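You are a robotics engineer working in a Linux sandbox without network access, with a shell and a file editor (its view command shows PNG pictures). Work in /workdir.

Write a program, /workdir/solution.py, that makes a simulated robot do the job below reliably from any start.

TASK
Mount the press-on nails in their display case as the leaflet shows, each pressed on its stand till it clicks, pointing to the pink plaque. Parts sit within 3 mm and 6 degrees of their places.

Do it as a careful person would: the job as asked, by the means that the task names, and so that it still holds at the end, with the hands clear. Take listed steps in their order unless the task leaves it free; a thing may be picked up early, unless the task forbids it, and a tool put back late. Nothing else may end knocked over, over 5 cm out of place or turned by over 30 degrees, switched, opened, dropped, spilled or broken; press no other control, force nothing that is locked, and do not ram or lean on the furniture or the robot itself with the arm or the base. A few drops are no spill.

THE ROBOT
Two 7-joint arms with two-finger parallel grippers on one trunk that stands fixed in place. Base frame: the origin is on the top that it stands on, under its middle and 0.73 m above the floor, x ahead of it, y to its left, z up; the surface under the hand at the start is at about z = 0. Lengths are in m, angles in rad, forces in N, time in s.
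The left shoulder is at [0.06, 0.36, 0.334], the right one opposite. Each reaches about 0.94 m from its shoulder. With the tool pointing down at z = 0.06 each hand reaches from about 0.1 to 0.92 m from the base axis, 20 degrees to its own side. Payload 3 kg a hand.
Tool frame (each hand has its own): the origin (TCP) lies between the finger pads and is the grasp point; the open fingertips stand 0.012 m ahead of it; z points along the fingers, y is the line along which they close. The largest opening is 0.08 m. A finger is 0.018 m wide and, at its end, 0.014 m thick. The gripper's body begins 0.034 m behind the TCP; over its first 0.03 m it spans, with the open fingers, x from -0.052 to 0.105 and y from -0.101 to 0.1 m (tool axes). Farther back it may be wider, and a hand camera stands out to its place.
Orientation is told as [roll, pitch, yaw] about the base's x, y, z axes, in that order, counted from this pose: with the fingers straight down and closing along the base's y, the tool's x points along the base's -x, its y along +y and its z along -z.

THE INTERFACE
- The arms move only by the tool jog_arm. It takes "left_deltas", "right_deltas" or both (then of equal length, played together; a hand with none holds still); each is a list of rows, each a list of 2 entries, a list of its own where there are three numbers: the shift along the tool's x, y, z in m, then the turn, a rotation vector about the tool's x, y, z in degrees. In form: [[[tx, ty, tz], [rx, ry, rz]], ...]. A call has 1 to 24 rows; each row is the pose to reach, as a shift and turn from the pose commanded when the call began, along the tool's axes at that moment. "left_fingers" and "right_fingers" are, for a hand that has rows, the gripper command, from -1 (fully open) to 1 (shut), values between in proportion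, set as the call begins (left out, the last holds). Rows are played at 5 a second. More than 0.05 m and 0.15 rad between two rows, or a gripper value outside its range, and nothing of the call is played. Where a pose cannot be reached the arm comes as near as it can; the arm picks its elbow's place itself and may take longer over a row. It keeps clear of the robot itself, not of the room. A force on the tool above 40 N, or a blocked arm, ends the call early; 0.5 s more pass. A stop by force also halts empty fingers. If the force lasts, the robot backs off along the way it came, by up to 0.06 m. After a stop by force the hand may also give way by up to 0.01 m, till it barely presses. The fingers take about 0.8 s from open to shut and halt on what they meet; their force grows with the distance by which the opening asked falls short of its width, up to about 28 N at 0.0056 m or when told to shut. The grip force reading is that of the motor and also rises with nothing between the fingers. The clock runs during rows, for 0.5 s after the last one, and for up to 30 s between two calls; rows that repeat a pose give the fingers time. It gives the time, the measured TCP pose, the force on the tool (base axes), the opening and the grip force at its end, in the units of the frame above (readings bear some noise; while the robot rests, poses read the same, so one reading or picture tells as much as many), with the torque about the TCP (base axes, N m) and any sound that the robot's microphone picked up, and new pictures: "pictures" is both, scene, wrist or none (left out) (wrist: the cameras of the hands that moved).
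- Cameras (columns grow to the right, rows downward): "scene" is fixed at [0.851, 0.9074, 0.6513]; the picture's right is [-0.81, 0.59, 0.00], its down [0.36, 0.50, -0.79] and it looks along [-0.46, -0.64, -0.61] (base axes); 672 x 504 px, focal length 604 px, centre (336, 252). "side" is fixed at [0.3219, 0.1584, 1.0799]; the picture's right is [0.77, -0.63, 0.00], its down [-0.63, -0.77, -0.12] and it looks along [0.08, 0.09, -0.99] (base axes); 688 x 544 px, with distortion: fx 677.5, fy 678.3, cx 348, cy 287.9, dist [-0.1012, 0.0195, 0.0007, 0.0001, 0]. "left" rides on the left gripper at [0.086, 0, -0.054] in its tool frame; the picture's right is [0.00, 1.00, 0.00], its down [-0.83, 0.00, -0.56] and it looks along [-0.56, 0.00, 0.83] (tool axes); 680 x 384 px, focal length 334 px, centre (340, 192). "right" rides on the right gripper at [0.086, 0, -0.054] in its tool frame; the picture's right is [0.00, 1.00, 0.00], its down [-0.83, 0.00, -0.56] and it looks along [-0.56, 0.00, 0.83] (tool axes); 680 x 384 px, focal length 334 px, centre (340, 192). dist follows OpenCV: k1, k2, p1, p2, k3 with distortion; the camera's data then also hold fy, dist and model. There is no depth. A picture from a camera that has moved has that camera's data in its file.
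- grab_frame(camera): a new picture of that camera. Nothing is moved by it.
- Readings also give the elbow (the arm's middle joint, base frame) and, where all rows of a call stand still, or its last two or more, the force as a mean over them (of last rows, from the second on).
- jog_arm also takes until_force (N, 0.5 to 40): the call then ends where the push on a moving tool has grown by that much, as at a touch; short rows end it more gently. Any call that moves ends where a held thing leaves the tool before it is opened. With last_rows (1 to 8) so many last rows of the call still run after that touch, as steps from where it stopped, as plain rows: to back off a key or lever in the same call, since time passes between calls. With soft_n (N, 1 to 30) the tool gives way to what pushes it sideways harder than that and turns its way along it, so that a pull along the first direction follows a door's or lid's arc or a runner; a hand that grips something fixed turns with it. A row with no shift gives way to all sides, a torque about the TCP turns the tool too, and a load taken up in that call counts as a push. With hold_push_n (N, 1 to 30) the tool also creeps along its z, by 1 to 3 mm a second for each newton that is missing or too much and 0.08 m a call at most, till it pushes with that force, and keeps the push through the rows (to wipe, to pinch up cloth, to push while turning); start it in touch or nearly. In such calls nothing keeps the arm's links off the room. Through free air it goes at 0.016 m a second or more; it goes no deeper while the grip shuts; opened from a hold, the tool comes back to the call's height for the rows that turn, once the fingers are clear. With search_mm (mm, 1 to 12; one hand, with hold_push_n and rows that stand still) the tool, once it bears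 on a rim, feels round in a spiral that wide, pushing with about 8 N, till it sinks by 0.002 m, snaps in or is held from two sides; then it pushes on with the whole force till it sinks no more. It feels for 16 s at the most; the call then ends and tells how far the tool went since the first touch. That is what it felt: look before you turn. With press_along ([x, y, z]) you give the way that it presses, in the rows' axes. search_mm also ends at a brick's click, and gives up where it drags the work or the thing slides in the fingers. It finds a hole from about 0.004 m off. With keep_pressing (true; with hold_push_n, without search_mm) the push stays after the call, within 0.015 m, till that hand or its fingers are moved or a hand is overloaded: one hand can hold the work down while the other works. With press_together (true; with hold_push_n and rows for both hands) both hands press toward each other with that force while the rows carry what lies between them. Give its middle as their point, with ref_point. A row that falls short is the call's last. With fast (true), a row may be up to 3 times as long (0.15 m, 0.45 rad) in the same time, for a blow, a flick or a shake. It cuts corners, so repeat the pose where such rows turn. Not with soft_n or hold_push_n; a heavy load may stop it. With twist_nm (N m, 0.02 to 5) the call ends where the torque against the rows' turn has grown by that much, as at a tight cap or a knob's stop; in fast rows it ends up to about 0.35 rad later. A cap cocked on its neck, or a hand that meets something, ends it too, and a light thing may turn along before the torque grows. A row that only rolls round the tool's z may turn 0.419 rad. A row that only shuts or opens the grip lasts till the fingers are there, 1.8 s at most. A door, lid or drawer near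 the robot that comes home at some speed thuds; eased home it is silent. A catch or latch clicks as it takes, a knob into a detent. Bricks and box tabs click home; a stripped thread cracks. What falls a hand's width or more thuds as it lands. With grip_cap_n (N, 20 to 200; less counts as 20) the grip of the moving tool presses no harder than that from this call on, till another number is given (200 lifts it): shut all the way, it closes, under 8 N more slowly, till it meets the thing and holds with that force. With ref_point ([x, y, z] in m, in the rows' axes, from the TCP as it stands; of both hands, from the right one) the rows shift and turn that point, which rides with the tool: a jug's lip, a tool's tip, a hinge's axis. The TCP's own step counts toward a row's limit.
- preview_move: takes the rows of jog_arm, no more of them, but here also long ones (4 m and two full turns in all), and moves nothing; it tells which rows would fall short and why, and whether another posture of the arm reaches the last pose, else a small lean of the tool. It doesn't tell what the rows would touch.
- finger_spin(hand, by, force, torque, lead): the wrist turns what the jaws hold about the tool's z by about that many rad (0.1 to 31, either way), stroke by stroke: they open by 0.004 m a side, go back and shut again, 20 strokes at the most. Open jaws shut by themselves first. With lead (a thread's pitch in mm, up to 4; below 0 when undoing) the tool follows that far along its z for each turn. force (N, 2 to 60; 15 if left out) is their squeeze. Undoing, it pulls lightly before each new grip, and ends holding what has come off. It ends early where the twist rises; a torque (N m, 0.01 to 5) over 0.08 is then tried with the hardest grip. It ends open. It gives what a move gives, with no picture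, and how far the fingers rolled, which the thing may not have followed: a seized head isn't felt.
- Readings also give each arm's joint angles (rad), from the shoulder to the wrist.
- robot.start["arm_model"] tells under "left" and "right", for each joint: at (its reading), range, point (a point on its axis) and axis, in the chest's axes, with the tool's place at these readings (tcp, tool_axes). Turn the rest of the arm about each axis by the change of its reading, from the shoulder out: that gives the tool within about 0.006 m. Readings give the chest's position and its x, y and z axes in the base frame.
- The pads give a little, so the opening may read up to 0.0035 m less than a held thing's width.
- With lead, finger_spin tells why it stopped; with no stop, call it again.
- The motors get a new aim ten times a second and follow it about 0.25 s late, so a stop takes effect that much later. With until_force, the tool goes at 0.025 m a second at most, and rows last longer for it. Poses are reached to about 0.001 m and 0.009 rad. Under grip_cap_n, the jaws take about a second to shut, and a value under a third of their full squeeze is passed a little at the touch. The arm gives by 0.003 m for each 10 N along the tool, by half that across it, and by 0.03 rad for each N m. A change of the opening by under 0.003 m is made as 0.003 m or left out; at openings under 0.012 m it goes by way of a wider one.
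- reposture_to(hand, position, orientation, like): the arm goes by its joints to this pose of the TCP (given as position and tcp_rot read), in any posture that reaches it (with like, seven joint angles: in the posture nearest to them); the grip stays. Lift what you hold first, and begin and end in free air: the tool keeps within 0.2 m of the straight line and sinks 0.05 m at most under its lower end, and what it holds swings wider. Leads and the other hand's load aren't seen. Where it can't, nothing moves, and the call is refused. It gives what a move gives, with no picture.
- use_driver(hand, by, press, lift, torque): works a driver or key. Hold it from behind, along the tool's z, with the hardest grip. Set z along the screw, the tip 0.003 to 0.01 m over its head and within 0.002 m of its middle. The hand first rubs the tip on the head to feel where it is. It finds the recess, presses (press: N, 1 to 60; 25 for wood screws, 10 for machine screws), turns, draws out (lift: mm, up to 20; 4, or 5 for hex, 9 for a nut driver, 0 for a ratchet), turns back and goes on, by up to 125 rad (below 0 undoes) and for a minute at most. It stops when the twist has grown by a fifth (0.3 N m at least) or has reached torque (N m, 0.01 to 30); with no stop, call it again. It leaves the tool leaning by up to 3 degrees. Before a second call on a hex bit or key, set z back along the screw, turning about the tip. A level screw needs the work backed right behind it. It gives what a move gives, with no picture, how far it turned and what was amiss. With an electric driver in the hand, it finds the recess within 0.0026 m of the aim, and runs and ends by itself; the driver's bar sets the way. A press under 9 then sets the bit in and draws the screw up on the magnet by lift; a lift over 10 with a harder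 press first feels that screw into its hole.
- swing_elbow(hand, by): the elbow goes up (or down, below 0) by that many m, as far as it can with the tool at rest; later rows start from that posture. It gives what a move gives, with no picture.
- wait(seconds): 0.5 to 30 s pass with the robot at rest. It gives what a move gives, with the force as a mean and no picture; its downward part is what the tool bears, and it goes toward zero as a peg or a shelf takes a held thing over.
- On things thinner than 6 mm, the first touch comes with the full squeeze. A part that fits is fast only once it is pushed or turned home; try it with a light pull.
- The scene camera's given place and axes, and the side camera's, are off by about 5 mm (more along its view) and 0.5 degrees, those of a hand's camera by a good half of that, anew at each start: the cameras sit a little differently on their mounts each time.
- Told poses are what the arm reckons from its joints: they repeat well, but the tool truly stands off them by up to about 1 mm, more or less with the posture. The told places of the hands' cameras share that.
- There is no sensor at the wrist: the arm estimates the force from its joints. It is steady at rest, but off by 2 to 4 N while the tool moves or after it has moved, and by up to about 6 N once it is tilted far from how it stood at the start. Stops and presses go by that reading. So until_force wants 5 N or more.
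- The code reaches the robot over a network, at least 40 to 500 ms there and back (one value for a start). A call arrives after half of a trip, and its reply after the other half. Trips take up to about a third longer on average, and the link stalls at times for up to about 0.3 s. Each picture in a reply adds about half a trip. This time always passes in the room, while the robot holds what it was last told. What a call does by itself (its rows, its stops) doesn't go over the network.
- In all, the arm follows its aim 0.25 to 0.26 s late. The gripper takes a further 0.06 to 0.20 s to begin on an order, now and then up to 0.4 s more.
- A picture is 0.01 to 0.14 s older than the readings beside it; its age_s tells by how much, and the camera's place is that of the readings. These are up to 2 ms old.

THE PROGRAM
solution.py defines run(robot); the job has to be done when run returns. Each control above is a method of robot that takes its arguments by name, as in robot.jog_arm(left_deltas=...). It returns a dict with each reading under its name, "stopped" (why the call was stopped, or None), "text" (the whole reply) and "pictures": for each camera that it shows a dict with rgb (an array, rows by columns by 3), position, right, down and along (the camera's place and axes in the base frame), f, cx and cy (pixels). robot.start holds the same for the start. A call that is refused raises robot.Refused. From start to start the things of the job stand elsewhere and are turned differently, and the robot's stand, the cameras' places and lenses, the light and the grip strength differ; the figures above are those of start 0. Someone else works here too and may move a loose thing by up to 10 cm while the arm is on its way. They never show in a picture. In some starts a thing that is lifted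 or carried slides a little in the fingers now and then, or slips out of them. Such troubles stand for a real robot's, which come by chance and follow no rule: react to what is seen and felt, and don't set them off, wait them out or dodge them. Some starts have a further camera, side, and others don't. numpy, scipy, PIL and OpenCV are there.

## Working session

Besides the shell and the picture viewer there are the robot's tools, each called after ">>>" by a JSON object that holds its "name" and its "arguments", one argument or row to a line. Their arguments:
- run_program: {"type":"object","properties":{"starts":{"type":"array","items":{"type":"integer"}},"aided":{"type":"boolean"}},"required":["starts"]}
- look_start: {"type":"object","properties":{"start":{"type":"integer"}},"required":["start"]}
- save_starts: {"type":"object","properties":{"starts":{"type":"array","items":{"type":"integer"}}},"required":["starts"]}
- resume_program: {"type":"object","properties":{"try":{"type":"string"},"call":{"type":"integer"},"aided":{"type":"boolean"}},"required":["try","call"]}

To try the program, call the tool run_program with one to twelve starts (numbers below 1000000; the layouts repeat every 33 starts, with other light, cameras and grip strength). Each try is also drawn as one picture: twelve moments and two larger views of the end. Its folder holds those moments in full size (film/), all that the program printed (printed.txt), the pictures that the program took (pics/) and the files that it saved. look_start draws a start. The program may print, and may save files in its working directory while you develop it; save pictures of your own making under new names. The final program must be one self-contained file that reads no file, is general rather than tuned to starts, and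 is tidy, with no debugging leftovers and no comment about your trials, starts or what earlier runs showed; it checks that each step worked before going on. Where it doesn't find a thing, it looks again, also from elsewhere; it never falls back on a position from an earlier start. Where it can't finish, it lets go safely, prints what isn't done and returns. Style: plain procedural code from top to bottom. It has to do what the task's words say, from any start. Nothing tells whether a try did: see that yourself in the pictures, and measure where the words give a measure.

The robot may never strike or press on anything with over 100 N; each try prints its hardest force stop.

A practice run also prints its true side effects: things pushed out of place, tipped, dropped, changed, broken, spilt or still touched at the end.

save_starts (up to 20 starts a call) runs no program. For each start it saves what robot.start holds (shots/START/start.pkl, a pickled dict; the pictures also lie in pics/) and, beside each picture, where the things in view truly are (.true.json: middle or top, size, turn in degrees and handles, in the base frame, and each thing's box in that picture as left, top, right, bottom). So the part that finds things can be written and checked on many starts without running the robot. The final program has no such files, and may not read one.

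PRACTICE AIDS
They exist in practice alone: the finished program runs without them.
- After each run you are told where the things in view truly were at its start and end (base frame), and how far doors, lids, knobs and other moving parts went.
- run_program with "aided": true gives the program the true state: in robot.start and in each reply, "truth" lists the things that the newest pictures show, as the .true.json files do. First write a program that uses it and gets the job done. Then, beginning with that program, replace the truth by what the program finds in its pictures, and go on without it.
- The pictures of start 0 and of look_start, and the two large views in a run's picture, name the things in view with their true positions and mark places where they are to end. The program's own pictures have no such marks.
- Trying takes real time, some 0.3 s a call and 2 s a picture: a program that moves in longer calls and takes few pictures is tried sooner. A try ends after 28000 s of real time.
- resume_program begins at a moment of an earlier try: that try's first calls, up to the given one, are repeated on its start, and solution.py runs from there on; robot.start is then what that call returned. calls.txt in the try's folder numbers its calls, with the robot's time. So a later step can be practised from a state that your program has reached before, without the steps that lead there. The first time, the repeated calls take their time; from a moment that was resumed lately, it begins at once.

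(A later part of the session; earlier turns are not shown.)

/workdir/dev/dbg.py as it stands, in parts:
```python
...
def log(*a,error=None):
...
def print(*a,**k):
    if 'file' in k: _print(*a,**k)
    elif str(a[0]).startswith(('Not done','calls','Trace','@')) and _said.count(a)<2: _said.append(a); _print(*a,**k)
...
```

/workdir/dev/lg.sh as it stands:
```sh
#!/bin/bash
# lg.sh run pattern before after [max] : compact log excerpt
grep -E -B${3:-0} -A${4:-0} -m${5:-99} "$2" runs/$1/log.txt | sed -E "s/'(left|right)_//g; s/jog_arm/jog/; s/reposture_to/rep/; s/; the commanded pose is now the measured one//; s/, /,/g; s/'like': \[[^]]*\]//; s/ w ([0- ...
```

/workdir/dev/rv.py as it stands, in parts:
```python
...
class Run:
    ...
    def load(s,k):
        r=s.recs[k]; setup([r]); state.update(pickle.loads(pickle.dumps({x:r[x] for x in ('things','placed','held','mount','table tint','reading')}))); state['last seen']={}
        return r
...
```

>>> {"name": "run_program", "arguments": {
  "starts": [16,17,18,19,20,21,22,23,24,25,26,27],
  "aided": true
}}

```text
start 16: the program ran to its end; ended at 1525 s after 812 calls; force stops 0; side effects: none; picture: runs/039_start16/film.png
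truly, at the start (base frame, m): nail display base middle [0.363, -0.196, 0.011], turned -127.0 degrees; nail stand middle [0.22, -0.172, 0.023], turned -147.0 degrees; nail stand middle [0.311, -0.107, 0.023], turned -79.0 degrees; nail stand middle [0.123, -0.06, 0.023], turned 92.0 degrees; nail stand middle [0.169, -0.324, 0.023], turned 39.0 degrees; nail stand middle [0.092, -0.114, 0.023], turned -102.0 degrees; clear cover middle [0.588, -0.258, 0.034], turned -41.0 degrees; red nail tip middle [0.475, -0.438, 0.03], turned -59.0 degrees; blue nail tip middle [0.429, -0.537, 0.03], turned -59.0 degrees; white nail tip middle [0.391, -0.467, 0.03], turned 121.0 degrees; purple nail tip middle [0.5, -0.474, 0.03], turned 121.0 degrees; green nail tip middle [0.409, -0.503, 0.031], turned -59.0 degrees; leaflet middle [0.618, 0.033, 0.133], turned -54.0 degrees; nail drying block middle [0.453, -0.476, 0.016], turned -59.0 degrees
truly, at the end (base frame, m): nail display base middle [0.363, -0.196, 0.011], turned -127.0 degrees; nail stand middle [0.386, -0.165, 0.037], turned -171.0 degrees; nail stand middle [0.409, -0.135, 0.037], turned -71.0 degrees; nail stand middle [0.364, -0.196, 0.037], turned -48.0 degrees; nail stand middle [0.318, -0.257, 0.037], turned 52.0 degrees; nail stand middle [0.341, -0.226, 0.037], turned 64.0 degrees; clear cover middle [0.363, -0.196, 0.048], turned 53.0 degrees; red nail tip middle [0.407, -0.134, 0.058], turned -127.0 degrees; blue nail tip middle [0.385, -0.164, 0.058], turned -127.0 degrees; white nail tip middle [0.362, -0.195, 0.058], turned -126.0 degrees; purple nail tip middle [0.34, -0.225, 0.058], turned -127.0 degrees; green nail tip middle [0.317, -0.256, 0.058], turned -128.0 degrees; nail polish bottle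 middle [0.371, 0.414, 0.037], turned -41.0 degrees; leaflet middle [0.618, 0.033, 0.133], turned -54.0 degrees; nail polish bottle middle [0.265, 0.47, 0.037], turned -37.0 degrees; skin lotion bottle middle [0.208, 0.576, 0.07], turned -59.0 degrees
calls 812 pics 163 real 1675 cpu 94

start 17: the program ran to its end; ended at 1626 s after 782 calls; force stops 1, the hardest at 40 N; side effects: nail purple on the floor; picture: runs/039_start17/film.png
truly, at the start (base frame, m): nail display base middle [0.431, 0.36, 0.011], turned 139.0 degrees; nail stand middle [0.256, 0.307, 0.023], turned 56.0 degrees; nail stand middle [0.503, 0.548, 0.023], turned -152.0 degrees; nail stand middle [0.25, 0.244, 0.023], turned 61.0 degrees; nail stand middle [0.464, 0.064, 0.023], turned 128.0 degrees; nail stand middle [0.366, 0.146, 0.023], turned -38.0 degrees; clear cover middle [0.623, 0.246, 0.034], turned -153.0 degrees; red nail tip middle [0.154, 0.096, 0.03], turned -154.0 degrees; blue nail tip middle [0.058, 0.149, 0.03], turned -154.0 degrees; white nail tip middle [0.132, 0.181, 0.03], turned 26.0 degrees; purple nail tip middle [0.116, 0.073, 0.03], turned 26.0 degrees; green nail tip middle [0.094, 0.166, 0.031], turned -154.0 degrees; leaflet middle [0.61, -0.038, 0.133], turned -140.0 degrees
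truly, at the end (base frame, m): nail display base middle [0.431, 0.345, 0.011], turned 138.0 degrees; nail stand middle [0.375, 0.396, 0.037], turned -166.0 degrees; nail stand middle [0.432, 0.345, 0.037], turned -29.0 degrees; nail stand middle [0.459, 0.319, 0.037], turned 94.0 degrees; nail stand middle [0.403, 0.371, 0.037], turned -141.0 degrees; nail stand middle [0.488, 0.294, 0.037], turned -110.0 degrees; clear cover middle [0.623, 0.246, 0.034], turned -153.0 degrees; red nail tip middle [0.489, 0.296, 0.058], turned 139.0 degrees; blue nail tip middle [0.461, 0.321, 0.058], turned 139.0 degrees; white nail tip middle [0.433, 0.346, 0.058], turned 139.0 degrees; purple nail tip middle [-0.192, 1.296, -0.727], turned 155.0 degrees; green nail tip middle [0.106, 0.125, 0.031], turned -128.0 degrees; nail polish bottle middle [0.265, -0.47, 0.037], turned -149.0 degrees; nail polish bottle middle [0.209, -0.576, 0.037], turned -128.0 degrees; nail drying block middle [0.146, 0.093, 0.016], turned -128.0 degrees
Not done: purple nail, green nail, cover
calls 782 pics 173 real 1860 cpu 241

start 18: the program ran to its end; ended at 1767 s after 1033 calls; force stops 0; side effects: none; picture: runs/039_start18/film.png
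truly, at the start (base frame, m): nail display base middle [0.253, -0.256, 0.011], turned 134.0 degrees; nail stand middle [0.414, -0.22, 0.023], turned -145.0 degrees; nail stand middle [0.331, -0.213, 0.023], turned -21.0 degrees; nail stand middle [0.218, -0.401, 0.023], turned 120.0 degrees; nail stand middle [0.027, -0.183, 0.023], turned 121.0 degrees; nail stand middle [0.2, -0.05, 0.023], turned -9.0 degrees; clear cover middle [0.538, -0.205, 0.034], turned -36.0 degrees; red nail tip middle [0.485, -0.333, 0.03], turned -55.0 degrees; blue nail tip middle [0.447, -0.436, 0.03], turned -55.0 degrees; white nail tip middle [0.404, -0.368, 0.03], turned 125.0 degrees; purple nail tip middle [0.513, -0.367, 0.03], turned 125.0 degrees; green nail tip middle [0.424, -0.403, 0.031], turned -55.0 degrees; leaflet middle [0.585, -0.008, 0.133], turned -47.0 degrees; nail drying block middle [0.466, -0.373, 0.016], turned -55.0 degrees
truly, at the end (base frame, m): nail display base middle [0.274, -0.231, 0.011], turned 114.0 degrees; nail stand middle [0.27, -0.21, 0.029], turned -28.0 degrees; nail stand middle [0.305, -0.3, 0.037], turned 49.0 degrees; nail stand middle [0.242, -0.161, 0.037], turned -143.0 degrees; nail stand middle [0.258, -0.196, 0.037], turned -33.0 degrees; nail stand middle [0.29, -0.265, 0.037], turned -46.0 degrees; clear cover middle [0.751, -0.338, 0.034], turned 144.0 degrees; red nail tip middle [0.307, -0.299, 0.058], turned 114.0 degrees; blue nail tip middle [0.291, -0.265, 0.058], turned 114.0 degrees; white nail tip middle [0.382, -0.199, 0.003], turned 90.0 degrees; purple nail tip middle [0.513, -0.367, 0.03], turned 125.0 degrees; green nail tip middle [0.424, -0.403, 0.031], turned -55.0 degrees; nail polish bottle middle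 [0.371, 0.414, 0.037], turned -41.0 degrees; nail drying block middle [0.466, -0.373, 0.016], turned -55.0 degrees; nail polish bottle middle [0.265, 0.47, 0.037], turned -37.0 degrees; leaflet middle [0.585, -0.008, 0.133], turned -47.0 degrees
Not done: white nail, purple nail, green nail, cover
calls 1033 pics 186 real 1973 cpu 114

start 19: the program ran to its end; ended at 383 s after 230 calls; force stops 0; side effects: none; picture: runs/039_start19/film.png
truly, at the start (base frame, m): nail display base middle [0.249, -0.185, 0.011], turned 5.0 degrees; nail stand middle [0.134, -0.004, 0.023], turned 14.0 degrees; nail stand middle [0.329, 0.053, 0.023], turned 53.0 degrees; nail stand middle [0.073, -0.162, 0.023], turned -8.0 degrees; nail stand middle [0.197, 0.077, 0.023], turned 146.0 degrees; nail stand middle [0.149, 0.118, 0.023], turned -98.0 degrees; clear cover middle [0.415, -0.113, 0.034], turned -43.0 degrees; red nail tip middle [0.387, -0.364, 0.03], turned -60.0 degrees; blue nail tip middle [0.339, -0.462, 0.03], turned -60.0 degrees; white nail tip middle [0.303, -0.391, 0.03], turned 120.0 degrees; purple nail tip middle [0.412, -0.4, 0.03], turned 120.0 degrees; green nail tip middle [0.32, -0.427, 0.031], turned -60.0 degrees; leaflet middle [0.559, 0.1, 0.133], turned -39.0 degrees; nail drying block middle [0.365, -0.402, 0.016], turned -60.0 degrees
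truly, at the end (base frame, m): nail display base middle [0.275, -0.156, 0.011], turned -18.0 degrees; nail stand middle [0.274, -0.157, 0.037], turned 176.0 degrees; nail stand middle [0.197, -0.132, 0.039], turned -98.0 degrees; nail stand middle [0.238, -0.145, 0.037], turned 79.0 degrees; nail stand middle [0.311, -0.168, 0.037], turned 158.0 degrees; nail stand middle [0.347, -0.179, 0.037], turned -86.0 degrees; clear cover middle [0.415, -0.113, 0.034], turned -43.0 degrees; red nail tip middle [0.19, -0.131, 0.059], turned -19.0 degrees; blue nail tip middle [0.339, -0.462, 0.03], turned -60.0 degrees; white nail tip middle [0.303, -0.391, 0.03], turned 120.0 degrees; purple nail tip middle [0.412, -0.4, 0.03], turned 120.0 degrees; green nail tip middle [0.32, -0.427, 0.031], turned -60.0 degrees; nail polish bottle middle [0.3, 0.484, 0.037], turned -41.0 degrees; leaflet middle [0.559, 0.1, 0.133], turned -39.0 degrees; nail drying block middle [0.365, -0.402, 0.016], turned -60.0 degrees; nail polish bottle middle [0.194, 0.541, 0.037], turned -37.0 degrees
Not done: red nail, blue nail, white nail, purple nail, green nail, cover
calls 230 pics 54 real 536 cpu 68

start 20: the program ran to its end; ended at 970 s after 522 calls; force stops 0; side effects: none; picture: runs/039_start20/film.png
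truly, at the start (base frame, m): nail display base middle [0.249, 0.347, 0.011], turned 36.0 degrees; nail stand middle [0.34, 0.467, 0.023], turned -6.0 degrees; nail stand middle [0.239, 0.49, 0.023], turned -158.0 degrees; nail stand middle [0.382, 0.44, 0.023], turned -6.0 degrees; nail stand middle [0.48, 0.453, 0.023], turned -95.0 degrees; nail stand middle [0.393, 0.189, 0.023], turned 150.0 degrees; clear cover middle [0.503, 0.214, 0.034], turned -52.0 degrees; red nail tip middle [0.245, 0.024, 0.03], turned -166.0 degrees; blue nail tip middle [0.163, 0.097, 0.03], turned -166.0 degrees; white nail tip middle [0.242, 0.112, 0.03], turned 14.0 degrees; purple nail tip middle [0.203, 0.01, 0.03], turned 14.0 degrees; green nail tip middle [0.202, 0.106, 0.031], turned -166.0 degrees; leaflet middle [0.623, -0.01, 0.133], turned -133.0 degrees
truly, at the end (base frame, m): nail display base middle [0.271, 0.322, 0.011], turned 44.0 degrees; nail stand middle [0.272, 0.322, 0.037], turned 8.0 degrees; nail stand middle [0.299, 0.348, 0.037], turned -128.0 degrees; nail stand middle [0.244, 0.296, 0.037], turned 97.0 degrees; nail stand middle [0.326, 0.375, 0.037], turned -81.0 degrees; nail stand middle [0.217, 0.27, 0.037], turned -151.0 degrees; clear cover middle [0.503, 0.214, 0.034], turned -52.0 degrees; red nail tip middle [0.17, -0.045, 0.003], turned 16.0 degrees; blue nail tip middle [0.171, 0.053, 0.03], turned -159.0 degrees; white nail tip middle [0.246, 0.077, 0.03], turned 20.0 degrees; purple nail tip middle [0.22, -0.028, 0.03], turned 19.0 degrees; green nail tip middle [0.209, 0.067, 0.03], turned -159.0 degrees; nail drying block middle [0.226, 0.018, 0.016], turned -160.0 degrees; nail polish bottle middle [0.23, -0.435, 0.037], turned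 -149.0 degrees; nail polish bottle middle [0.173, -0.541, 0.037], turned -128.0 degrees
Not done: red nail, blue nail, white nail, purple nail, green nail, cover
calls 522 pics 154 real 1052 cpu 134

start 21: the program ran to its end; ended at 1183 s after 700 calls; force stops 0; side effects: none; picture: runs/039_start21/film.png
truly, at the start (base frame, m): nail display base middle [0.153, -0.173, 0.011], turned -105.0 degrees; nail stand middle [0.459, -0.267, 0.023], turned 110.0 degrees; nail stand middle [0.322, -0.168, 0.023], turned -41.0 degrees; nail stand middle [0.286, -0.217, 0.023], turned 36.0 degrees; nail stand middle [0.205, 0.022, 0.023], turned 154.0 degrees; nail stand middle [0.116, 0.076, 0.023], turned -114.0 degrees; clear cover middle [0.432, -0.111, 0.034], turned -5.0 degrees; red nail tip middle [0.46, -0.416, 0.03], turned -73.0 degrees; blue nail tip middle [0.392, -0.502, 0.03], turned -73.0 degrees; white nail tip middle [0.372, -0.424, 0.03], turned 107.0 degrees; purple nail tip middle [0.477, -0.458, 0.03], turned 107.0 degrees; green nail tip middle [0.381, -0.463, 0.031], turned -73.0 degrees; leaflet middle [0.649, 0.029, 0.133], turned -47.0 degrees; nail drying block middle [0.43, -0.449, 0.016], turned -73.0 degrees
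truly, at the end (base frame, m): nail display base middle [0.181, -0.145, 0.011], turned -81.0 degrees; nail stand middle [0.181, -0.145, 0.037], turned 75.0 degrees; nail stand middle [0.186, -0.182, 0.037], turned 177.0 degrees; nail stand middle [0.175, -0.108, 0.037], turned 14.0 degrees; nail stand middle [0.169, -0.071, 0.037], turned 66.0 degrees; nail stand middle [0.193, -0.221, 0.037], turned -120.0 degrees; clear cover middle [0.181, -0.145, 0.048], turned 99.0 degrees; red nail tip middle [0.167, -0.071, 0.058], turned -82.0 degrees; blue nail tip middle [0.174, -0.108, 0.058], turned -81.0 degrees; white nail tip middle [0.179, -0.145, 0.058], turned -81.0 degrees; purple nail tip middle [0.185, -0.183, 0.058], turned -80.0 degrees; green nail tip middle [0.191, -0.221, 0.058], turned -80.0 degrees; nail polish bottle middle [0.371, 0.414, 0.037], turned -41.0 degrees; nail polish bottle middle [0.265, 0.47, 0.037], turned -37.0 degrees; skin lotion bottle middle [0.208, 0.576, 0.07], turned -59.0 degrees; nail drying block middle [0.432, -0.409, 0.016], turned -98.0 degrees
calls 700 pics 133 real 1355 cpu 85

start 22: the program ran to its end; ended at 1118 s after 568 calls; force stops 1, the hardest at 40 N; side effects: none; picture: runs/039_start22/film.png
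truly, at the start (base frame, m): nail display base middle [0.283, -0.225, 0.011], turned 139.0 degrees; nail stand middle [0.128, -0.172, 0.023], turned -17.0 degrees; nail stand middle [0.273, -0.362, 0.023], turned -130.0 degrees; nail stand middle [0.461, -0.381, 0.023], turned 53.0 degrees; nail stand middle [0.03, -0.142, 0.023], turned -7.0 degrees; nail stand middle [0.223, -0.047, 0.023], turned -143.0 degrees; clear cover middle [0.385, -0.078, 0.034], turned -167.0 degrees; red nail tip middle [0.577, -0.267, 0.03], turned -42.0 degrees; blue nail tip middle [0.563, -0.376, 0.03], turned -42.0 degrees; white nail tip middle [0.506, -0.319, 0.03], turned 138.0 degrees; purple nail tip middle [0.612, -0.294, 0.03], turned 138.0 degrees; green nail tip middle [0.533, -0.349, 0.031], turned -42.0 degrees; leaflet middle [0.617, 0.026, 0.133], turned -44.0 degrees; nail drying block middle [0.568, -0.31, 0.016], turned -42.0 degrees
truly, at the end (base frame, m): nail display base middle [0.283, -0.225, 0.011], turned 139.0 degrees; nail stand middle [0.312, -0.25, 0.037], turned -140.0 degrees; nail stand middle [0.283, -0.225, 0.037], turned -82.0 degrees; nail stand middle [0.255, -0.2, 0.037], turned 42.0 degrees; nail stand middle [0.226, -0.175, 0.037], turned -153.0 degrees; nail stand middle [0.341, -0.275, 0.037], turned 40.0 degrees; clear cover middle [0.382, -0.086, 0.034], turned -107.0 degrees; red nail tip middle [0.53, -0.19, 0.022], turned -49.0 degrees; blue nail tip middle [0.525, -0.287, 0.03], turned -43.0 degrees; white nail tip middle [0.47, -0.231, 0.03], turned 138.0 degrees; purple nail tip middle [0.575, -0.207, 0.03], turned 137.0 degrees; green nail tip middle [0.496, -0.26, 0.03], turned -43.0 degrees; nail polish bottle middle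 [0.371, 0.414, 0.037], turned -41.0 degrees; nail polish bottle middle [0.265, 0.47, 0.037], turned -37.0 degrees; skin lotion bottle middle [0.208, 0.576, 0.07], turned -59.0 degrees
Not done: red nail, blue nail, white nail, purple nail, green nail, cover
calls 568 pics 173 real 1090 cpu 97

start 23: the program ran to its end; ended at 821 s after 486 calls; force stops 1, the hardest at 40 N; side effects: none; picture: runs/039_start23/film.png
truly, at the start (base frame, m): nail display base middle [0.288, 0.355, 0.011], turned -25.0 degrees; nail stand middle [0.423, 0.45, 0.023], turned 83.0 degrees; nail stand middle [0.479, 0.431, 0.023], turned 16.0 degrees; nail stand middle [0.454, 0.35, 0.023], turned -22.0 degrees; nail stand middle [0.609, 0.431, 0.023], turned -50.0 degrees; nail stand middle [0.505, 0.546, 0.023], turned -39.0 degrees; clear cover middle [0.602, 0.24, 0.034], turned 66.0 degrees; red nail tip middle [0.344, 0.033, 0.03], turned -107.0 degrees; blue nail tip middle [0.24, 0.0, 0.03], turned -107.0 degrees; white nail tip middle [0.266, 0.075, 0.03], turned 73.0 degrees; purple nail tip middle [0.334, -0.01, 0.03], turned 73.0 degrees; green nail tip middle [0.251, 0.038, 0.031], turned -107.0 degrees; leaflet middle [0.704, 0.043, 0.133], turned -136.0 degrees; nail drying block middle [0.301, 0.023, 0.016], turned -107.0 degrees
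truly, at the end (base frame, m): nail display base middle [0.328, 0.355, 0.011], turned -1.0 degrees; nail stand middle [0.291, 0.355, 0.037], turned -37.0 degrees; nail stand middle [0.328, 0.355, 0.037], turned 14.0 degrees; nail stand middle [0.252, 0.357, 0.037], turned 97.0 degrees; nail stand middle [0.405, 0.354, 0.037], turned -112.0 degrees; nail stand middle [0.367, 0.355, 0.037], turned -85.0 degrees; clear cover middle [0.602, 0.24, 0.034], turned 66.0 degrees; red nail tip middle [0.436, 0.223, 0.003], turned 137.0 degrees; blue nail tip middle [0.24, 0.0, 0.03], turned -107.0 degrees; white nail tip middle [0.266, 0.075, 0.03], turned 73.0 degrees; purple nail tip middle [0.334, -0.01, 0.03], turned 73.0 degrees; green nail tip middle [0.251, 0.038, 0.031], turned -107.0 degrees; nail drying block middle [0.301, 0.023, 0.016], turned -107.0 degrees; nail polish bottle middle [0.301, -0.435, 0.037], turned -149.0 degrees; leaflet middle [0.704, 0.043, 0.133], turned -136.0 degrees; nail polish bottle middle [0.244, -0.541, 0.037], turned -128.0 degrees
Not done: red nail, blue nail, white nail, purple nail, green nail, cover
calls 486 pics 143 real 895 cpu 102

start 24: the program ran to its end; ended at 2001 s after 1080 calls; force stops 0; side effects: none; picture: runs/039_start24/film.png
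truly, at the start (base frame, m): nail display base middle [0.359, 0.228, 0.011], turned -125.0 degrees; nail stand middle [0.373, 0.504, 0.023], turned 95.0 degrees; nail stand middle [0.531, 0.46, 0.023], turned 62.0 degrees; nail stand middle [0.243, 0.263, 0.023], turned -2.0 degrees; nail stand middle [0.449, 0.465, 0.023], turned -140.0 degrees; nail stand middle [0.487, 0.361, 0.023], turned -150.0 degrees; clear cover middle [0.552, 0.242, 0.034], turned 35.0 degrees; red nail tip middle [0.235, 0.037, 0.03], turned -147.0 degrees; blue nail tip middle [0.134, 0.079, 0.03], turned -147.0 degrees; white nail tip middle [0.203, 0.119, 0.03], turned 33.0 degrees; purple nail tip middle [0.2, 0.01, 0.03], turned 33.0 degrees; green nail tip middle [0.167, 0.1, 0.031], turned -147.0 degrees; leaflet middle [0.593, 0.022, 0.133], turned -130.0 degrees
truly, at the end (base frame, m): nail display base middle [0.36, 0.229, 0.011], turned -125.0 degrees; nail stand middle [0.338, 0.199, 0.037], turned -1.0 degrees; nail stand middle [0.317, 0.167, 0.037], turned -72.0 degrees; nail stand middle [0.381, 0.261, 0.037], turned 38.0 degrees; nail stand middle [0.36, 0.23, 0.037], turned -146.0 degrees; nail stand middle [0.403, 0.292, 0.037], turned 115.0 degrees; clear cover middle [0.36, 0.23, 0.048], turned 55.0 degrees; red nail tip middle [0.401, 0.293, 0.058], turned -126.0 degrees; blue nail tip middle [0.38, 0.262, 0.058], turned -125.0 degrees; white nail tip middle [0.358, 0.231, 0.058], turned -124.0 degrees; purple nail tip middle [0.337, 0.2, 0.058], turned -124.0 degrees; green nail tip middle [0.316, 0.168, 0.058], turned -125.0 degrees; nail polish bottle middle [0.301, -0.435, 0.037], turned -149.0 degrees; nail drying block middle [0.219, 0.074, 0.016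], turned -160.0 degrees; nail polish bottle middle [0.244, -0.541, 0.037], turned -128.0 degrees
Not done: cover
calls 1080 pics 258 real 2066 cpu 133

start 25: the program ran to its end; ended at 1338 s after 901 calls; force stops 0; side effects: none; picture: runs/039_start25/film.png
truly, at the start (base frame, m): nail display base middle [0.266, 0.337, 0.011], turned 126.0 degrees; nail stand middle [0.635, 0.214, 0.023], turned 31.0 degrees; nail stand middle [0.523, 0.29, 0.023], turned 22.0 degrees; nail stand middle [0.406, 0.417, 0.023], turned -75.0 degrees; nail stand middle [0.562, 0.184, 0.023], turned -52.0 degrees; nail stand middle [0.603, 0.345, 0.023], turned -173.0 degrees; clear cover middle [0.402, 0.118, 0.034], turned 169.0 degrees; red nail tip middle [0.314, -0.022, 0.03], turned -112.0 degrees; blue nail tip middle [0.207, -0.046, 0.03], turned -112.0 degrees; white nail tip middle [0.24, 0.027, 0.03], turned 68.0 degrees; purple nail tip middle [0.3, -0.064, 0.03], turned 68.0 degrees; green nail tip middle [0.222, -0.009, 0.031], turned -112.0 degrees; leaflet middle [0.674, 0.026, 0.133], turned -140.0 degrees; nail drying block middle [0.27, -0.028, 0.016], turned -112.0 degrees
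truly, at the end (base frame, m): nail display base middle [0.304, 0.337, 0.011], turned 115.0 degrees; nail stand middle [0.304, 0.337, 0.037], turned 44.0 degrees; nail stand middle [0.336, 0.268, 0.037], turned 91.0 degrees; nail stand middle [0.288, 0.371, 0.037], turned -80.0 degrees; nail stand middle [0.32, 0.303, 0.037], turned 63.0 degrees; nail stand middle [0.272, 0.406, 0.037], turned -88.0 degrees; clear cover middle [0.552, 0.255, 0.034], turned 169.0 degrees; red nail tip middle [0.338, 0.269, 0.058], turned 115.0 degrees; blue nail tip middle [0.322, 0.304, 0.058], turned 116.0 degrees; white nail tip middle [0.306, 0.338, 0.058], turned 114.0 degrees; purple nail tip middle [0.531, 0.153, 0.003], turned 49.0 degrees; green nail tip middle [0.222, -0.009, 0.031], turned -112.0 degrees; leaflet middle [0.674, 0.026, 0.133], turned -140.0 degrees; nail polish bottle middle [0.265, -0.47, 0.037], turned -149.0 degrees; nail drying block middle [0.27, -0.028, 0.016], turned -112.0 degrees; nail polish bottle middle [0.209, -0.576, 0.037], turned -128.0 degrees
Not done: purple nail, green nail, cover
calls 901 pics 198 real 1524 cpu 116

start 26: the program ran to its end; ended at 1168 s after 598 calls; force stops 0; side effects: nail post is still touched; nail blue is still touched; picture: runs/039_start26/film.png
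truly, at the start (base frame, m): nail display base middle [0.244, -0.321, 0.011], turned 144.0 degrees; nail stand middle [0.083, -0.156, 0.023], turned 10.0 degrees; nail stand middle [0.362, 0.014, 0.023], turned 136.0 degrees; nail stand middle [0.364, -0.327, 0.023], turned 43.0 degrees; nail stand middle [0.1, -0.242, 0.023], turned 38.0 degrees; nail stand middle [0.3, 0.023, 0.023], turned -117.0 degrees; clear cover middle [0.383, -0.202, 0.034], turned -24.0 degrees; red nail tip middle [0.474, -0.349, 0.03], turned -44.0 degrees; blue nail tip middle [0.456, -0.457, 0.03], turned -44.0 degrees; white nail tip middle [0.401, -0.399, 0.03], turned 136.0 degrees; purple nail tip middle [0.508, -0.377, 0.03], turned 136.0 degrees; green nail tip middle [0.427, -0.429, 0.031], turned -44.0 degrees; leaflet middle [0.7, -0.028, 0.133], turned -43.0 degrees; nail drying block middle [0.463, -0.392, 0.016], turned -44.0 degrees
truly, at the end (base frame, m): nail display base middle [0.246, -0.271, 0.011], turned 124.0 degrees; nail stand middle [0.225, -0.24, 0.037], turned 60.0 degrees; nail stand middle [0.246, -0.271, 0.037], turned -174.0 degrees; nail stand middle [0.29, -0.334, 0.037], turned 76.0 degrees; nail stand middle [0.203, -0.209, 0.037], turned 72.0 degrees; nail stand middle [0.326, 0.322, 0.308], turned 74.0 degrees; clear cover middle [0.383, -0.202, 0.034], turned -24.0 degrees; red nail tip middle [0.291, -0.333, 0.058], turned 125.0 degrees; blue nail tip middle [0.323, 0.321, 0.328], turned -142.0 degrees; white nail tip middle [0.401, -0.399, 0.03], turned 136.0 degrees; purple nail tip middle [0.508, -0.377, 0.03], turned 136.0 degrees; green nail tip middle [0.427, -0.429, 0.031], turned -44.0 degrees; nail polish bottle middle [0.371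, 0.414, 0.037], turned -41.0 degrees; nail polish bottle middle [0.265, 0.47, 0.037], turned -37.0 degrees; skin lotion bottle middle [0.208, 0.576, 0.07], turned -59.0 degrees; nail drying block middle [0.463, -0.392, 0.016], turned -44.0 degrees
Not done: stand in hole 2, blue nail, white nail, purple nail, green nail, cover
calls 598 pics 172 real 1525 cpu 133

start 27: the program ran to its end; ended at 1221 s after 763 calls; force stops 0; side effects: none; picture: runs/039_start27/film.png
truly, at the start (base frame, m): nail display base middle [0.298, 0.289, 0.011], turned -155.0 degrees; nail stand middle [0.371, 0.608, 0.023], turned -14.0 degrees; nail stand middle [0.611, 0.53, 0.023], turned 4.0 degrees; nail stand middle [0.48, 0.631, 0.023], turned 170.0 degrees; nail stand middle [0.464, 0.396, 0.023], turned -124.0 degrees; nail stand middle [0.46, 0.57, 0.023], turned 53.0 degrees; clear cover middle [0.465, 0.226, 0.034], turned 76.0 degrees; red nail tip middle [0.234, 0.089, 0.03], turned -121.0 degrees; blue nail tip middle [0.125, 0.082, 0.03], turned -121.0 degrees; white nail tip middle [0.169, 0.149, 0.03], turned 59.0 degrees; purple nail tip middle [0.214, 0.049, 0.03], turned 59.0 degrees; green nail tip middle [0.145, 0.116, 0.031], turned -121.0 degrees; leaflet middle [0.606, -0.018, 0.133], turned -133.0 degrees
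truly, at the end (base frame, m): nail display base middle [0.298, 0.289, 0.011], turned -155.0 degrees; nail stand middle [0.298, 0.289, 0.037], turned 162.0 degrees; nail stand middle [0.229, 0.256, 0.037], turned -48.0 degrees; nail stand middle [0.264, 0.272, 0.037], turned 77.0 degrees; nail stand middle [0.367, 0.321, 0.037], turned 174.0 degrees; nail stand middle [0.333, 0.305, 0.037], turned -115.0 degrees; clear cover middle [0.298, 0.289, 0.048], turned -155.0 degrees; red nail tip middle [0.367, 0.323, 0.058], turned -155.0 degrees; blue nail tip middle [0.332, 0.307, 0.058], turned -154.0 degrees; white nail tip middle [0.297, 0.29, 0.058], turned -153.0 degrees; purple nail tip middle [0.263, 0.274, 0.058], turned -153.0 degrees; green nail tip middle [0.228, 0.258, 0.058], turned -155.0 degrees; nail drying block middle [0.19, 0.09, 0.016], turned -121.0 degrees; leaflet middle [0.606, -0.018, 0.133], turned -133.0 degrees
calls 763 pics 131 real 1406 cpu 75
```

```bash
cd /workdir; cat > dev/sn.py <<'E'
import re,glob,collections
out=collections.defaultdict(list)
for f in sorted(glob.glob('/workdir/runs/039_start*/log.txt')):
    L=open(f).read().split('\n'); cur=None; s=f.split('start')[1][:2]
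    for l in L:
        if l.startswith('# plan '): plan=l.split()
        if l.startswith('# in hand'): ih=l
        m=re.match(r'# exp (\w+) (\S+) (-?1) (\d) \[(\S+) (\S+) (\S+) mm (\S+) (\S+) (\S+) deg\] F (\S+) w (\S+) g (\S+) (\w+)',l)
        if m:
            if cur is None or cur['n']!=m[1]:
                cur=dict(n=m[1],head=f"{s} {m[1][:3]} {m[3]} L{plan[-1]} T{ih.split()[-1]} g{m[13]}",tr={}); out[m[2]].append(cur)
            v={'y+':m[6],'y-':m[6],'x':m[5],'roll':m[9],'pitch':m[8]}[m[2]]; k=m[4]
            cur['tr'][k]=f"{v}/z{m[7]}/F{float(m[11]):.0f}"+('*' if m[14]=='True' else '')
        m=re.match(r'# exp tilt (\d+)',l)
        if m: cur['tr'][k]+='/T'+m[1]
for k,v in out.items():
    print(k)
    for c in v: print('  ',c['head'],'|',' '.join(c['tr'].values()))
E
python3 dev/sn.py | head -60
```

```text
x
   16 red 1 L-0.00 T1 g31.0 | 1.9/z1.5/F18/T1 1.5/z0.5/F12*
   17 blu 1 L-0.00 T1 g19.3 | 2.3/z0.9/F13*
   18 blu -1 L-0.00 T1 g20.0 | -2.8/z-0.1/F16/T3 -2.7/z-0.7/F16/T4 -2.2/z-0.9/F16/T5 -1.3/z-2.6/F17/T5 -1.3/z-2.8/F17/T5 -1.0/z-2.6/F18/T5
   21 pur -1 L-0.15 T2 g24.2 | -2.1/z1.7/F18/T1 -1.3/z1.3/F17/T1 -1.0/z0.5/F18*
   24 whi -1 L-0.00 T1 g20.7 | -3.0/z0.2/F17/T6 -1.9/z-1.0/F16/T2 -2.0/z-0.8/F16/T2 -1.7/z-0.9/F18/T2 -0.9/z-1.1/F17/T2 -0.7/z-1.0/F16/T2
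   25 blu -1 L-0.00 T5 g23.2 | -1.8/z0.3/F17/T0 -1.0/z0.3/F17/T1 -1.0/z0.5/F16/T1 -0.3/z0.4/F16/T1 -0.3/z0.4/F16/T1 0.2/z0.5/F16/T1
   26 red -1 L0.15 T1 g18.4 | -2.3/z1.5/F14/T3 -1.6/z0.2/F18/T3 -1.3/z-0.0/F17/T3 -1.0/z-0.2/F16/T3 -0.5/z-0.3/F17/T4 0.2/z-0.3/F16/T4
   27 gre -1 L-0.15 T2 g21.2 | -3.4/z0.7/F16/T2 -2.0/z0.8/F16/T2 -1.8/z0.2/F17/T3 -0.5/z-0.3/F17*
roll
   16 blu 1 L-0.00 T2 g30.9 | 13.1/z0.9/F12/T9 10.7/z-0.2/F19/T5 7.9/z-0.1/F9*
   18 whi -1 L0.30 T1 g18.2 | -12.8/z-0.9/F11/T1 -10.0/z-2.3/F15/T13 -7.4/z-1.9/F18/T16 -5.2/z6.9/F14/T15 -2.4/z5.8/F13/T11 -0.2/z4.9/F16/T11
   19 red -1 L-0.00 T1 g20.1 | -12.8/z1.0/F8/T10 -10.4/z-0.7/F13/T5 -7.9/z6.0/F3*
   21 gre -1 L-0.00 T1 g24.9 | -13.4/z-1.4/F9/T2 -11.1/z-2.6/F10*
   24 pur -1 L-0.00 T1 g22.8 | -12.7/z0.3/F9/T9 -9.4/z-1.1/F13*
   25 whi -1 L-0.00 T1 g22.1 | -13.1/z-0.1/F5/T4 -10.7/z-0.2/F17/T1 -8.1/z-0.8/F16/T3 -5.3/z-1.0/F16/T4 -3.2/z-1.0/F16/T6 -0.2/z-1.7/F18/T4
   26 blu -1 L-0.00 T1 g16.8 | -12.9/z0.6/F3/T0 -10.0/z-7.1/F10
   27 red -1 L-0.00 T1 g17.0 | -12.8/z0.8/F9/T8 -9.8/z-0.1/F17/T2 -7.4/z0.1/F17/T1 -4.9/z-1.2/F14*
pitch
   16 whi 1 L-0.00 T1 g30.8 | 13.0/z-0.1/F7/T13 10.3/z-0.8/F10/T10 7.9/z-0.9/F18/T6 5.2/z-1.0/F12*
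   17 pur 1 L0.30 T21 g18.5 | 12.8/z-0.6/F16/T26 10.4/z-0.6/F16/T62 7.5/z5.1/F1/T62 5.0/z-2.3/F18/T62 2.6/z5.5/F-3/T61 0.1/z8.0/F3
   21 red -1 L-0.30 T1 g25.4 | -13.0/z0.7/F22/T14 -10.4/z-0.4/F8/T12 -7.5/z-1.0/F11/T12 -5.2/z-1.2/F12/T10 -2.2/z-1.7/F12/T9 0.3/z-1.7/F12*
   24 gre -1 L-0.00 T4 g25.1 | -12.7/z-0.2/F15/T13 -10.4/z-8.5/F1/T11 -7.8/z-8.4/F1/T8 -5.2/z-8.5/F0/T6 -2.3/z-8.4/F0/T5 -0.2/z-8.6/F0/T4
   27 blu -1 L0.30 T1 g17.5 | -13.3/z0.1/F11/T15 -10.3/z-0.7/F14/T17 -7.9/z-1.8/F0/T18 -5.0/z-2.5/F-1/T22 -2.3/z-7.5/F-1/T19 -0.1/z-3.2/F2/T18
y+
   16 pur 1 L0.30 T1 g31.6 | 3.7/z-1.7/F14/T11 3.5/z-2.2/F18/T13 1.6/z-8.3/F1/T13 1.5/z-8.4/F1/T13 -0.3/z-9.3/F4/T13 0.5/z-8.3/F-0/T13
   21 blu -1 L0.45 T1 g27.8 | 3.9/z-1.6/F15/T13 2.7/z-5.5/F12/T30 2.5/z-5.6/F7/T30 2.0/z-5.2/F5/T30 1.0/z-4.8/F10/T30 0.4/z-4.2/F6/T30
   24 red -1 L-0.00 T1 g33.8 | 3.7/z-0.2/F16/T1 3.0/z-0.3/F17/T3 2.1/z-0.1/F18/T3 -0.2/z0.1/F14*
   27 whi -1 L-0.00 T2 g15.0 | 3.0/z-2.4/F18/T10 2.5/z-2.3/F17/T10 1.5/z-2.8/F16*
y-
   16 gre 1 L0.45 T1 g18.5 | -2.9/z-1.2/F17/T4 -2.7/z-2.9/F10/T28 -1.6/z-3.1/F23/T29 -1.1/z-3.1/F19/T30 -0.5/z-3.4/F22/T31 0.0/z-3.0/F17/T35
   17 red 1 L0.45 T3 g15.7 | -3.6/z0.2/F18/T3 -3.2/z0.3/F19/T3 -0.2/z0.3/F20*
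   18 red -1 L-0.00 T1 g19.8 | -3.3/z-0.6/F15/T5 -2.1/z0.4/F11/T4 -1.7/z-1.0/F12*
   21 whi -1 L-0.00 T2 g24.8 | -3.3/z-0.6/F18/T3 -2.5/z-0.4/F17/T3 -1.6/z-0.4/F17/T3 -0.8/z-0.5/F14*
   24 blu -1 L-0.00 T2 g23.3 | -3.6/z-1.0/F17/T5 -3.2/z-1.2/F18/T5 -1.9/z-0.6/F16/T5 -1.3/z-0.6/F16/T4 -0.5/z-1.0/F15*
   25 red -1 L-0.00 T1 g23.4 | -3.6/z0.2/F16/T11 -2.9/z-1.1/F16/T4 -2.5/z-0.6/F17/T3 -1.5/z-1.1/F16/T3 -0.8/z-1.1/F17/T3 -0.8/z-1.1/F17/T3
   27 pur -1 L-0.00 T2 g16.5 | -4.2/z-2.3/F15/T7 -3.6/z-2.5/F17/T6 -2.5/z-2.0/F12*
```

```bash
cd /workdir
cat > dev/tr.sh <<'E'
#!/bin/bash
# tr.sh run start... : troubles, repeated ones folded
r=$1; shift
for s in "$@"; do echo "== $s"; grep -n "TROUBLE" runs/${r}_start$s/log.txt | sed -E 's/# TROUBLE //; s/stopped in row [0-9]+ \((left|right) hand\): the force on the tool/F/; s/stand in hole/hole/' | cut -c1-${W:-80} | awk -F: '{k=$0; sub(/^[0-9]+:/,"",k); if(k==p){n++}else{if(NR>1)printf "%s%s | ",q,(n>1?" x"n:""); q=$0;p=k;n=1}} END{if(NR)print q,(n>1?" x"n:"")}' | cut -c1-${M:-900}; done
E
chmod +x dev/tr.sh; dev/tr.sh 039 16 17 18 19 20 21 22 23 24 25 26 27; python3 - <<'E'
import pickle,glob
for r in ('038','039'):
  for f in sorted(glob.glob(f'/workdir/runs/{r}_start*/views.pkl'))[:6]:
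    v=pickle.load(open(f,'rb')); d={}
    for x in v:
        h=x['held']
        if h: d.setdefault((h['name'][:3],h['hand'][0]),x['reading'][h['hand']+'_grasp_force'])
    print(f.split('/')[3],' '.join(f'{a}{b}:{g:.0f}' for (a,b),g in d.items()))
E
```

```text
== 16
253:hole 5 the left hand fell short: out of reach | 275:hole 5 the right hand fell short: out of reach | 691:purple nail the purple nail didn't click | 727:purple nail the stand 3 isn't in its place | 1026:green nail the green nail didn't click | 1061:green nail the stand 4 isn't in its place 
== 17
506:white nail the right hand fell short: out of reach | 673:purple nail the purple slipped out of the fingers | 722:purple nail the stand 2 isn't in its place | 747:hole 4 the stand 3 isn't in its place | 777:hole 4 the stand 2 isn't where it was | 811:hole 4 the right hand fell short: out of reach | 825:hole 4 the right hand fell short: F changed by as much as was asked; the com | 972:hole 4 the right hand fell short: out of reach x6 | 1275:hole 5 the stand 3 doesn't go in x2 | 1393:purple nail the purple is out of reach  x17
== 18
294:hole 5 the right hand fell short: out of reach | 357:red nail the red nail sits askew in the fingers | 369:red nail the red slipped out of the fingers | 591:blue nail the right hand fell short: stopped in row 6 (right hand): the arm  | 616:blue nail the right hand fell short: stopped in row 4 (right hand): the arm  | 621:blue nail the blue slipped out of the fingers | 725:blue nail the blue nail sits askew in the fingers | 1190:white nail the white nail didn't click x3 | 1398:white nail the white nail sits askew in the fingers | 1468:white nail the white nail didn't click | 1520:white nail the white slipped out of the fingers | 1648:white nail the white nail didn't click  x2
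== 19
412:red nail the red isn't in its place | 432:red nail the red is out of reach  x18
== 20
358:red nail the red slipped out of the fingers | 900:red nail the fingers didn't get the red  x3
== 21
578:blue nail the blue nail didn't click 
== 22
116:hole 1 the stand 2 slipped out of the fingers x2 | 468:red nail the red slipped out of the fingers | 533:red nail the red isn't where it was | 596:red nail the right hand fell short: F changed by as much as was asked; the c | 627:red nail the left hand fell short: F changed by as much as was asked; the co | 704:red nail the red isn't where it was x4 | 937:red nail can't find the red 
== 23
354:red nail the right hand fell short: out of reach  x3
== 24
1040:green nail the green nail didn't click x2 | 1175:green nail the stand 4 isn't in its place | 1212:hole 5 the stand 4 isn't where it was | 1612:cover the cover isn't in its place | 1661:cover can't find the cover  x4
== 25
329:red nail the red slipped out of the fingers | 1014:purple nail the place for the purple is out of reach 
== 26
96:hole 1 the base isn't where it was x3 | 707:blue nail the blue slipped out of the fingers | 761:blue nail the stand 1 isn't in its place | 810:hole 2 can't find the stand 1  x4
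== 27
277:hole 5 the left hand fell short: stopped in row 5 (left hand): the arm was b x2 | 327:hole 5 the left hand fell short: out of reach | 674:blue nail the blue nail didn't click | 711:blue nail the stand 2 isn't in its place 
038_start1 stal:27 star:27 redr:28 blur:27 whir:28 purr:27 grer:27 covr:27
038_start10 star:40 stal:40 redl:40 blul:40 whir:40 purr:40 grer:40 covl:40
038_start14 star:31 stal:31 redr:31 blur:31 whir:30 purl:31 grer:31 covr:31
038_start15 stal:31 star:31 redl:31 blur:30 whil:31 purr:31 grer:31 covr:31
038_start2 stal:33 redl:32 blur:33
038_start3 star:28 stal:28 redr:28 blul:28 whil:28 purl:28 grel:27 covl:29
039_start16 star:31 stal:31 redr:31 blur:31 whir:31 purr:31 purl:31 grer:19 grel:31 covr:31
039_start17 stal:23 star:23 redl:16 blur:19 whir:18 purl:18
039_start18 stal:33 star:33 redr:19 redl:20 blur:19 blul:20 whil:18 whir:18
039_start19 stal:34 star:34 redl:20
039_start20 star:28 stal:28
039_start21 stal:42 redr:25 blur:27 blul:25 whil:25 purr:25 grer:23 grel:25 covl:42
```

```bash
cd /workdir; cat > dev/ev.sh <<'E'
#!/bin/bash
# ev.sh run from to : events between two log lines
grep -n -E "^# (plan|make|found|hand over|meeting|TROUBLE|carry cost inf|after grip${X:+|$X})" runs/$1/log.txt | awk -F: -v a=$2 -v b=$3 '$1>=a && $1<=b' | sed -E 's/:# / /; s/after grip \[[^]]*\]/grip/; s/true tilt/T/; s/agreement //; s/ mm / /; s/ deg//' | cut -c1-${W:-110} | head -${4:-30}
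E
chmod +x dev/ev.sh; for s in 20 22 25; do W=190 dev/lg.sh 039_start$s "red slipped" 2 0 1; done; echo; dev/ev.sh 039_start20 358 1000 24; echo; dev/ev.sh 039_start23 330 900 24; echo;  dev/ev.sh 039_start25 990 1600 20
```

```text
188 rep r {'position': [0.21,0.043,0.113],} -> 347.6 [0.2099,0.0434,0.113] [0.044,-0.239,-1.56] F [1.5,0.6,0.0] w 0.0156 []
189 rep r {'position': [0.217,0.269,0.148],} -> 349.3 [0.2028,0.079,0.0971] [0.035,-0.227,-2.075] F [0.9,0.8,0.5] w 0.0104 ['stopped (right hand): the held thing left the tool']
# TROUBLE red nail the red slipped out of the fingers
# after grip [-0.1 0.3 0.2 mm -0.0 0.0 0.1 deg] 0.0157
265 jog r {(4,[[0.0036,-0.0,-0.0115],[0.0,0.0,0.0]])} -> 552.6 [0.5774,-0.2658,0.0439] [0.0,0.302,-2.307] F [0.3,-1.8,-0.5] w 0.011 ['stopped in row 4 (right hand): the held thing left the t
# TROUBLE red nail the red slipped out of the fingers
# carry cost 0.2
167 rep r {'position': [0.336,0.267,0.149],} -> 298.4 [0.3363,0.0582,0.1333] [0.002,0.0,0.642] F [1.2,-1.9,0.3] w 0.0098 ['heard: thud','stopped (right hand): the held thing left the tool']
# TROUBLE red nail the red slipped out of the fingers

358 TROUBLE red nail the red slipped out of the fingers
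370 found red | err 0.8 -0.2 0.4 yaw 1 tilt 180 T 180
382 make way red inf -> 30.0 None
383 plan red right cost 0.9 lean -0.00
407 found red | err 1.2 0.6 0.5 yaw -1 tilt 180 T 180
414 found red | err 0.9 0.1 0.6 yaw -1 tilt 180 T 180
426 make way red inf -> 30.0 None
427 plan red left cost 2.2 lean -0.30
450 found red | err 1.2 0.4 0.5 yaw 2 tilt 180 T 180
457 found red | err 1.0 0.3 0.4 yaw 1 tilt 180 T 180
469 make way red inf -> 30.0 None
470 plan red left cost 1.5 lean -0.00
492 found red | err 0.9 0.2 0.5 yaw 0 tilt 180 T 180
499 found red | err 0.8 0.7 0.5 yaw 0 tilt 180 T 180
511 make way red inf -> 30.0 None
512 plan red left cost 0.7 lean -0.00
534 found red | err 0.8 -0.3 0.4 yaw 1 tilt 180 T 180
546 make way red inf -> 30.0 None
547 plan red left cost 0.3 lean -0.00
569 found red | err 0.5 0.4 0.6 yaw 1 tilt 180 T 180
581 make way red inf -> 30.0 None
582 plan red left cost 0.2 lean -0.00
604 found red | err 1.3 0.1 0.4 yaw 2 tilt 180 T 180
616 make way red inf -> 30.0 None

343 grip 0.0161
354 TROUBLE red nail the right hand fell short: out of reach
363 TROUBLE red nail the right hand fell short: out of reach
372 TROUBLE red nail the right hand fell short: out of reach
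393 found red | err 0.3 0.6 0.1 yaw 2 tilt 0 T 1
405 make way red inf -> 30.0 None
406 plan red left cost 0.2 lean -0.00
428 found red | err -0.3 0.2 0.0 yaw -1 tilt 0 T 1
440 make way red inf -> 30.0 None
441 plan red left cost 0.2 lean -0.00
463 found red | err -0.1 -0.3 -0.0 yaw -0 tilt 0 T 1
475 make way red inf -> 30.0 None
476 plan red left cost 0.2 lean -0.00
498 found red | err 0.3 -0.2 0.0 yaw 0 tilt 0 T 1
510 make way red inf -> 30.0 None
511 plan red left cost 0.2 lean -0.00
533 found red | err 0.7 -0.1 0.0 yaw 0 tilt 0 T 1
545 make way red inf -> 30.0 None
546 plan red left cost 0.1 lean -0.00
568 found red | err 0.0 0.3 -0.0 yaw 0 tilt 0 T 1
580 make way red inf -> 30.0 None
581 plan red left cost 0.2 lean -0.00
603 found red | err -0.5 -0.0 0.1 yaw -1 tilt 0 T 1
615 make way red inf -> 30.0 None

993 plan purple left cost 3.3 lean 0.45
1010 grip 0.0129
1013 carry cost inf
1014 TROUBLE purple nail the place for the purple is out of reach
1031 found purple | err -0.3 -0.2 0.1 yaw -1 tilt 0 T 1
1043 make way purple inf -> 30.0 None
1044 plan purple left cost 0.0 lean -0.00
1066 found purple | err -0.5 -0.1 0.1 yaw -1 tilt 0 T 1
1078 make way purple inf -> 30.0 None
1079 plan purple left cost 0.0 lean -0.00
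1101 found purple | err 0.5 0.0 0.1 yaw -1 tilt 0 T 1
1113 make way purple inf -> 30.0 None
1114 plan purple left cost 0.0 lean -0.00
1136 found purple | err 0.0 0.1 0.0 yaw -1 tilt 0 T 1
1148 make way purple inf -> 30.0 None
1149 plan purple left cost 0.0 lean -0.00
1171 found purple | err -0.1 0.1 0.0 yaw 0 tilt 0 T 1
1183 make way purple inf -> 30.0 None
1184 plan purple left cost 0.0 lean -0.00
1206 found purple | err -0.1 0.4 -0.0 yaw -2 tilt 0 T 1
```

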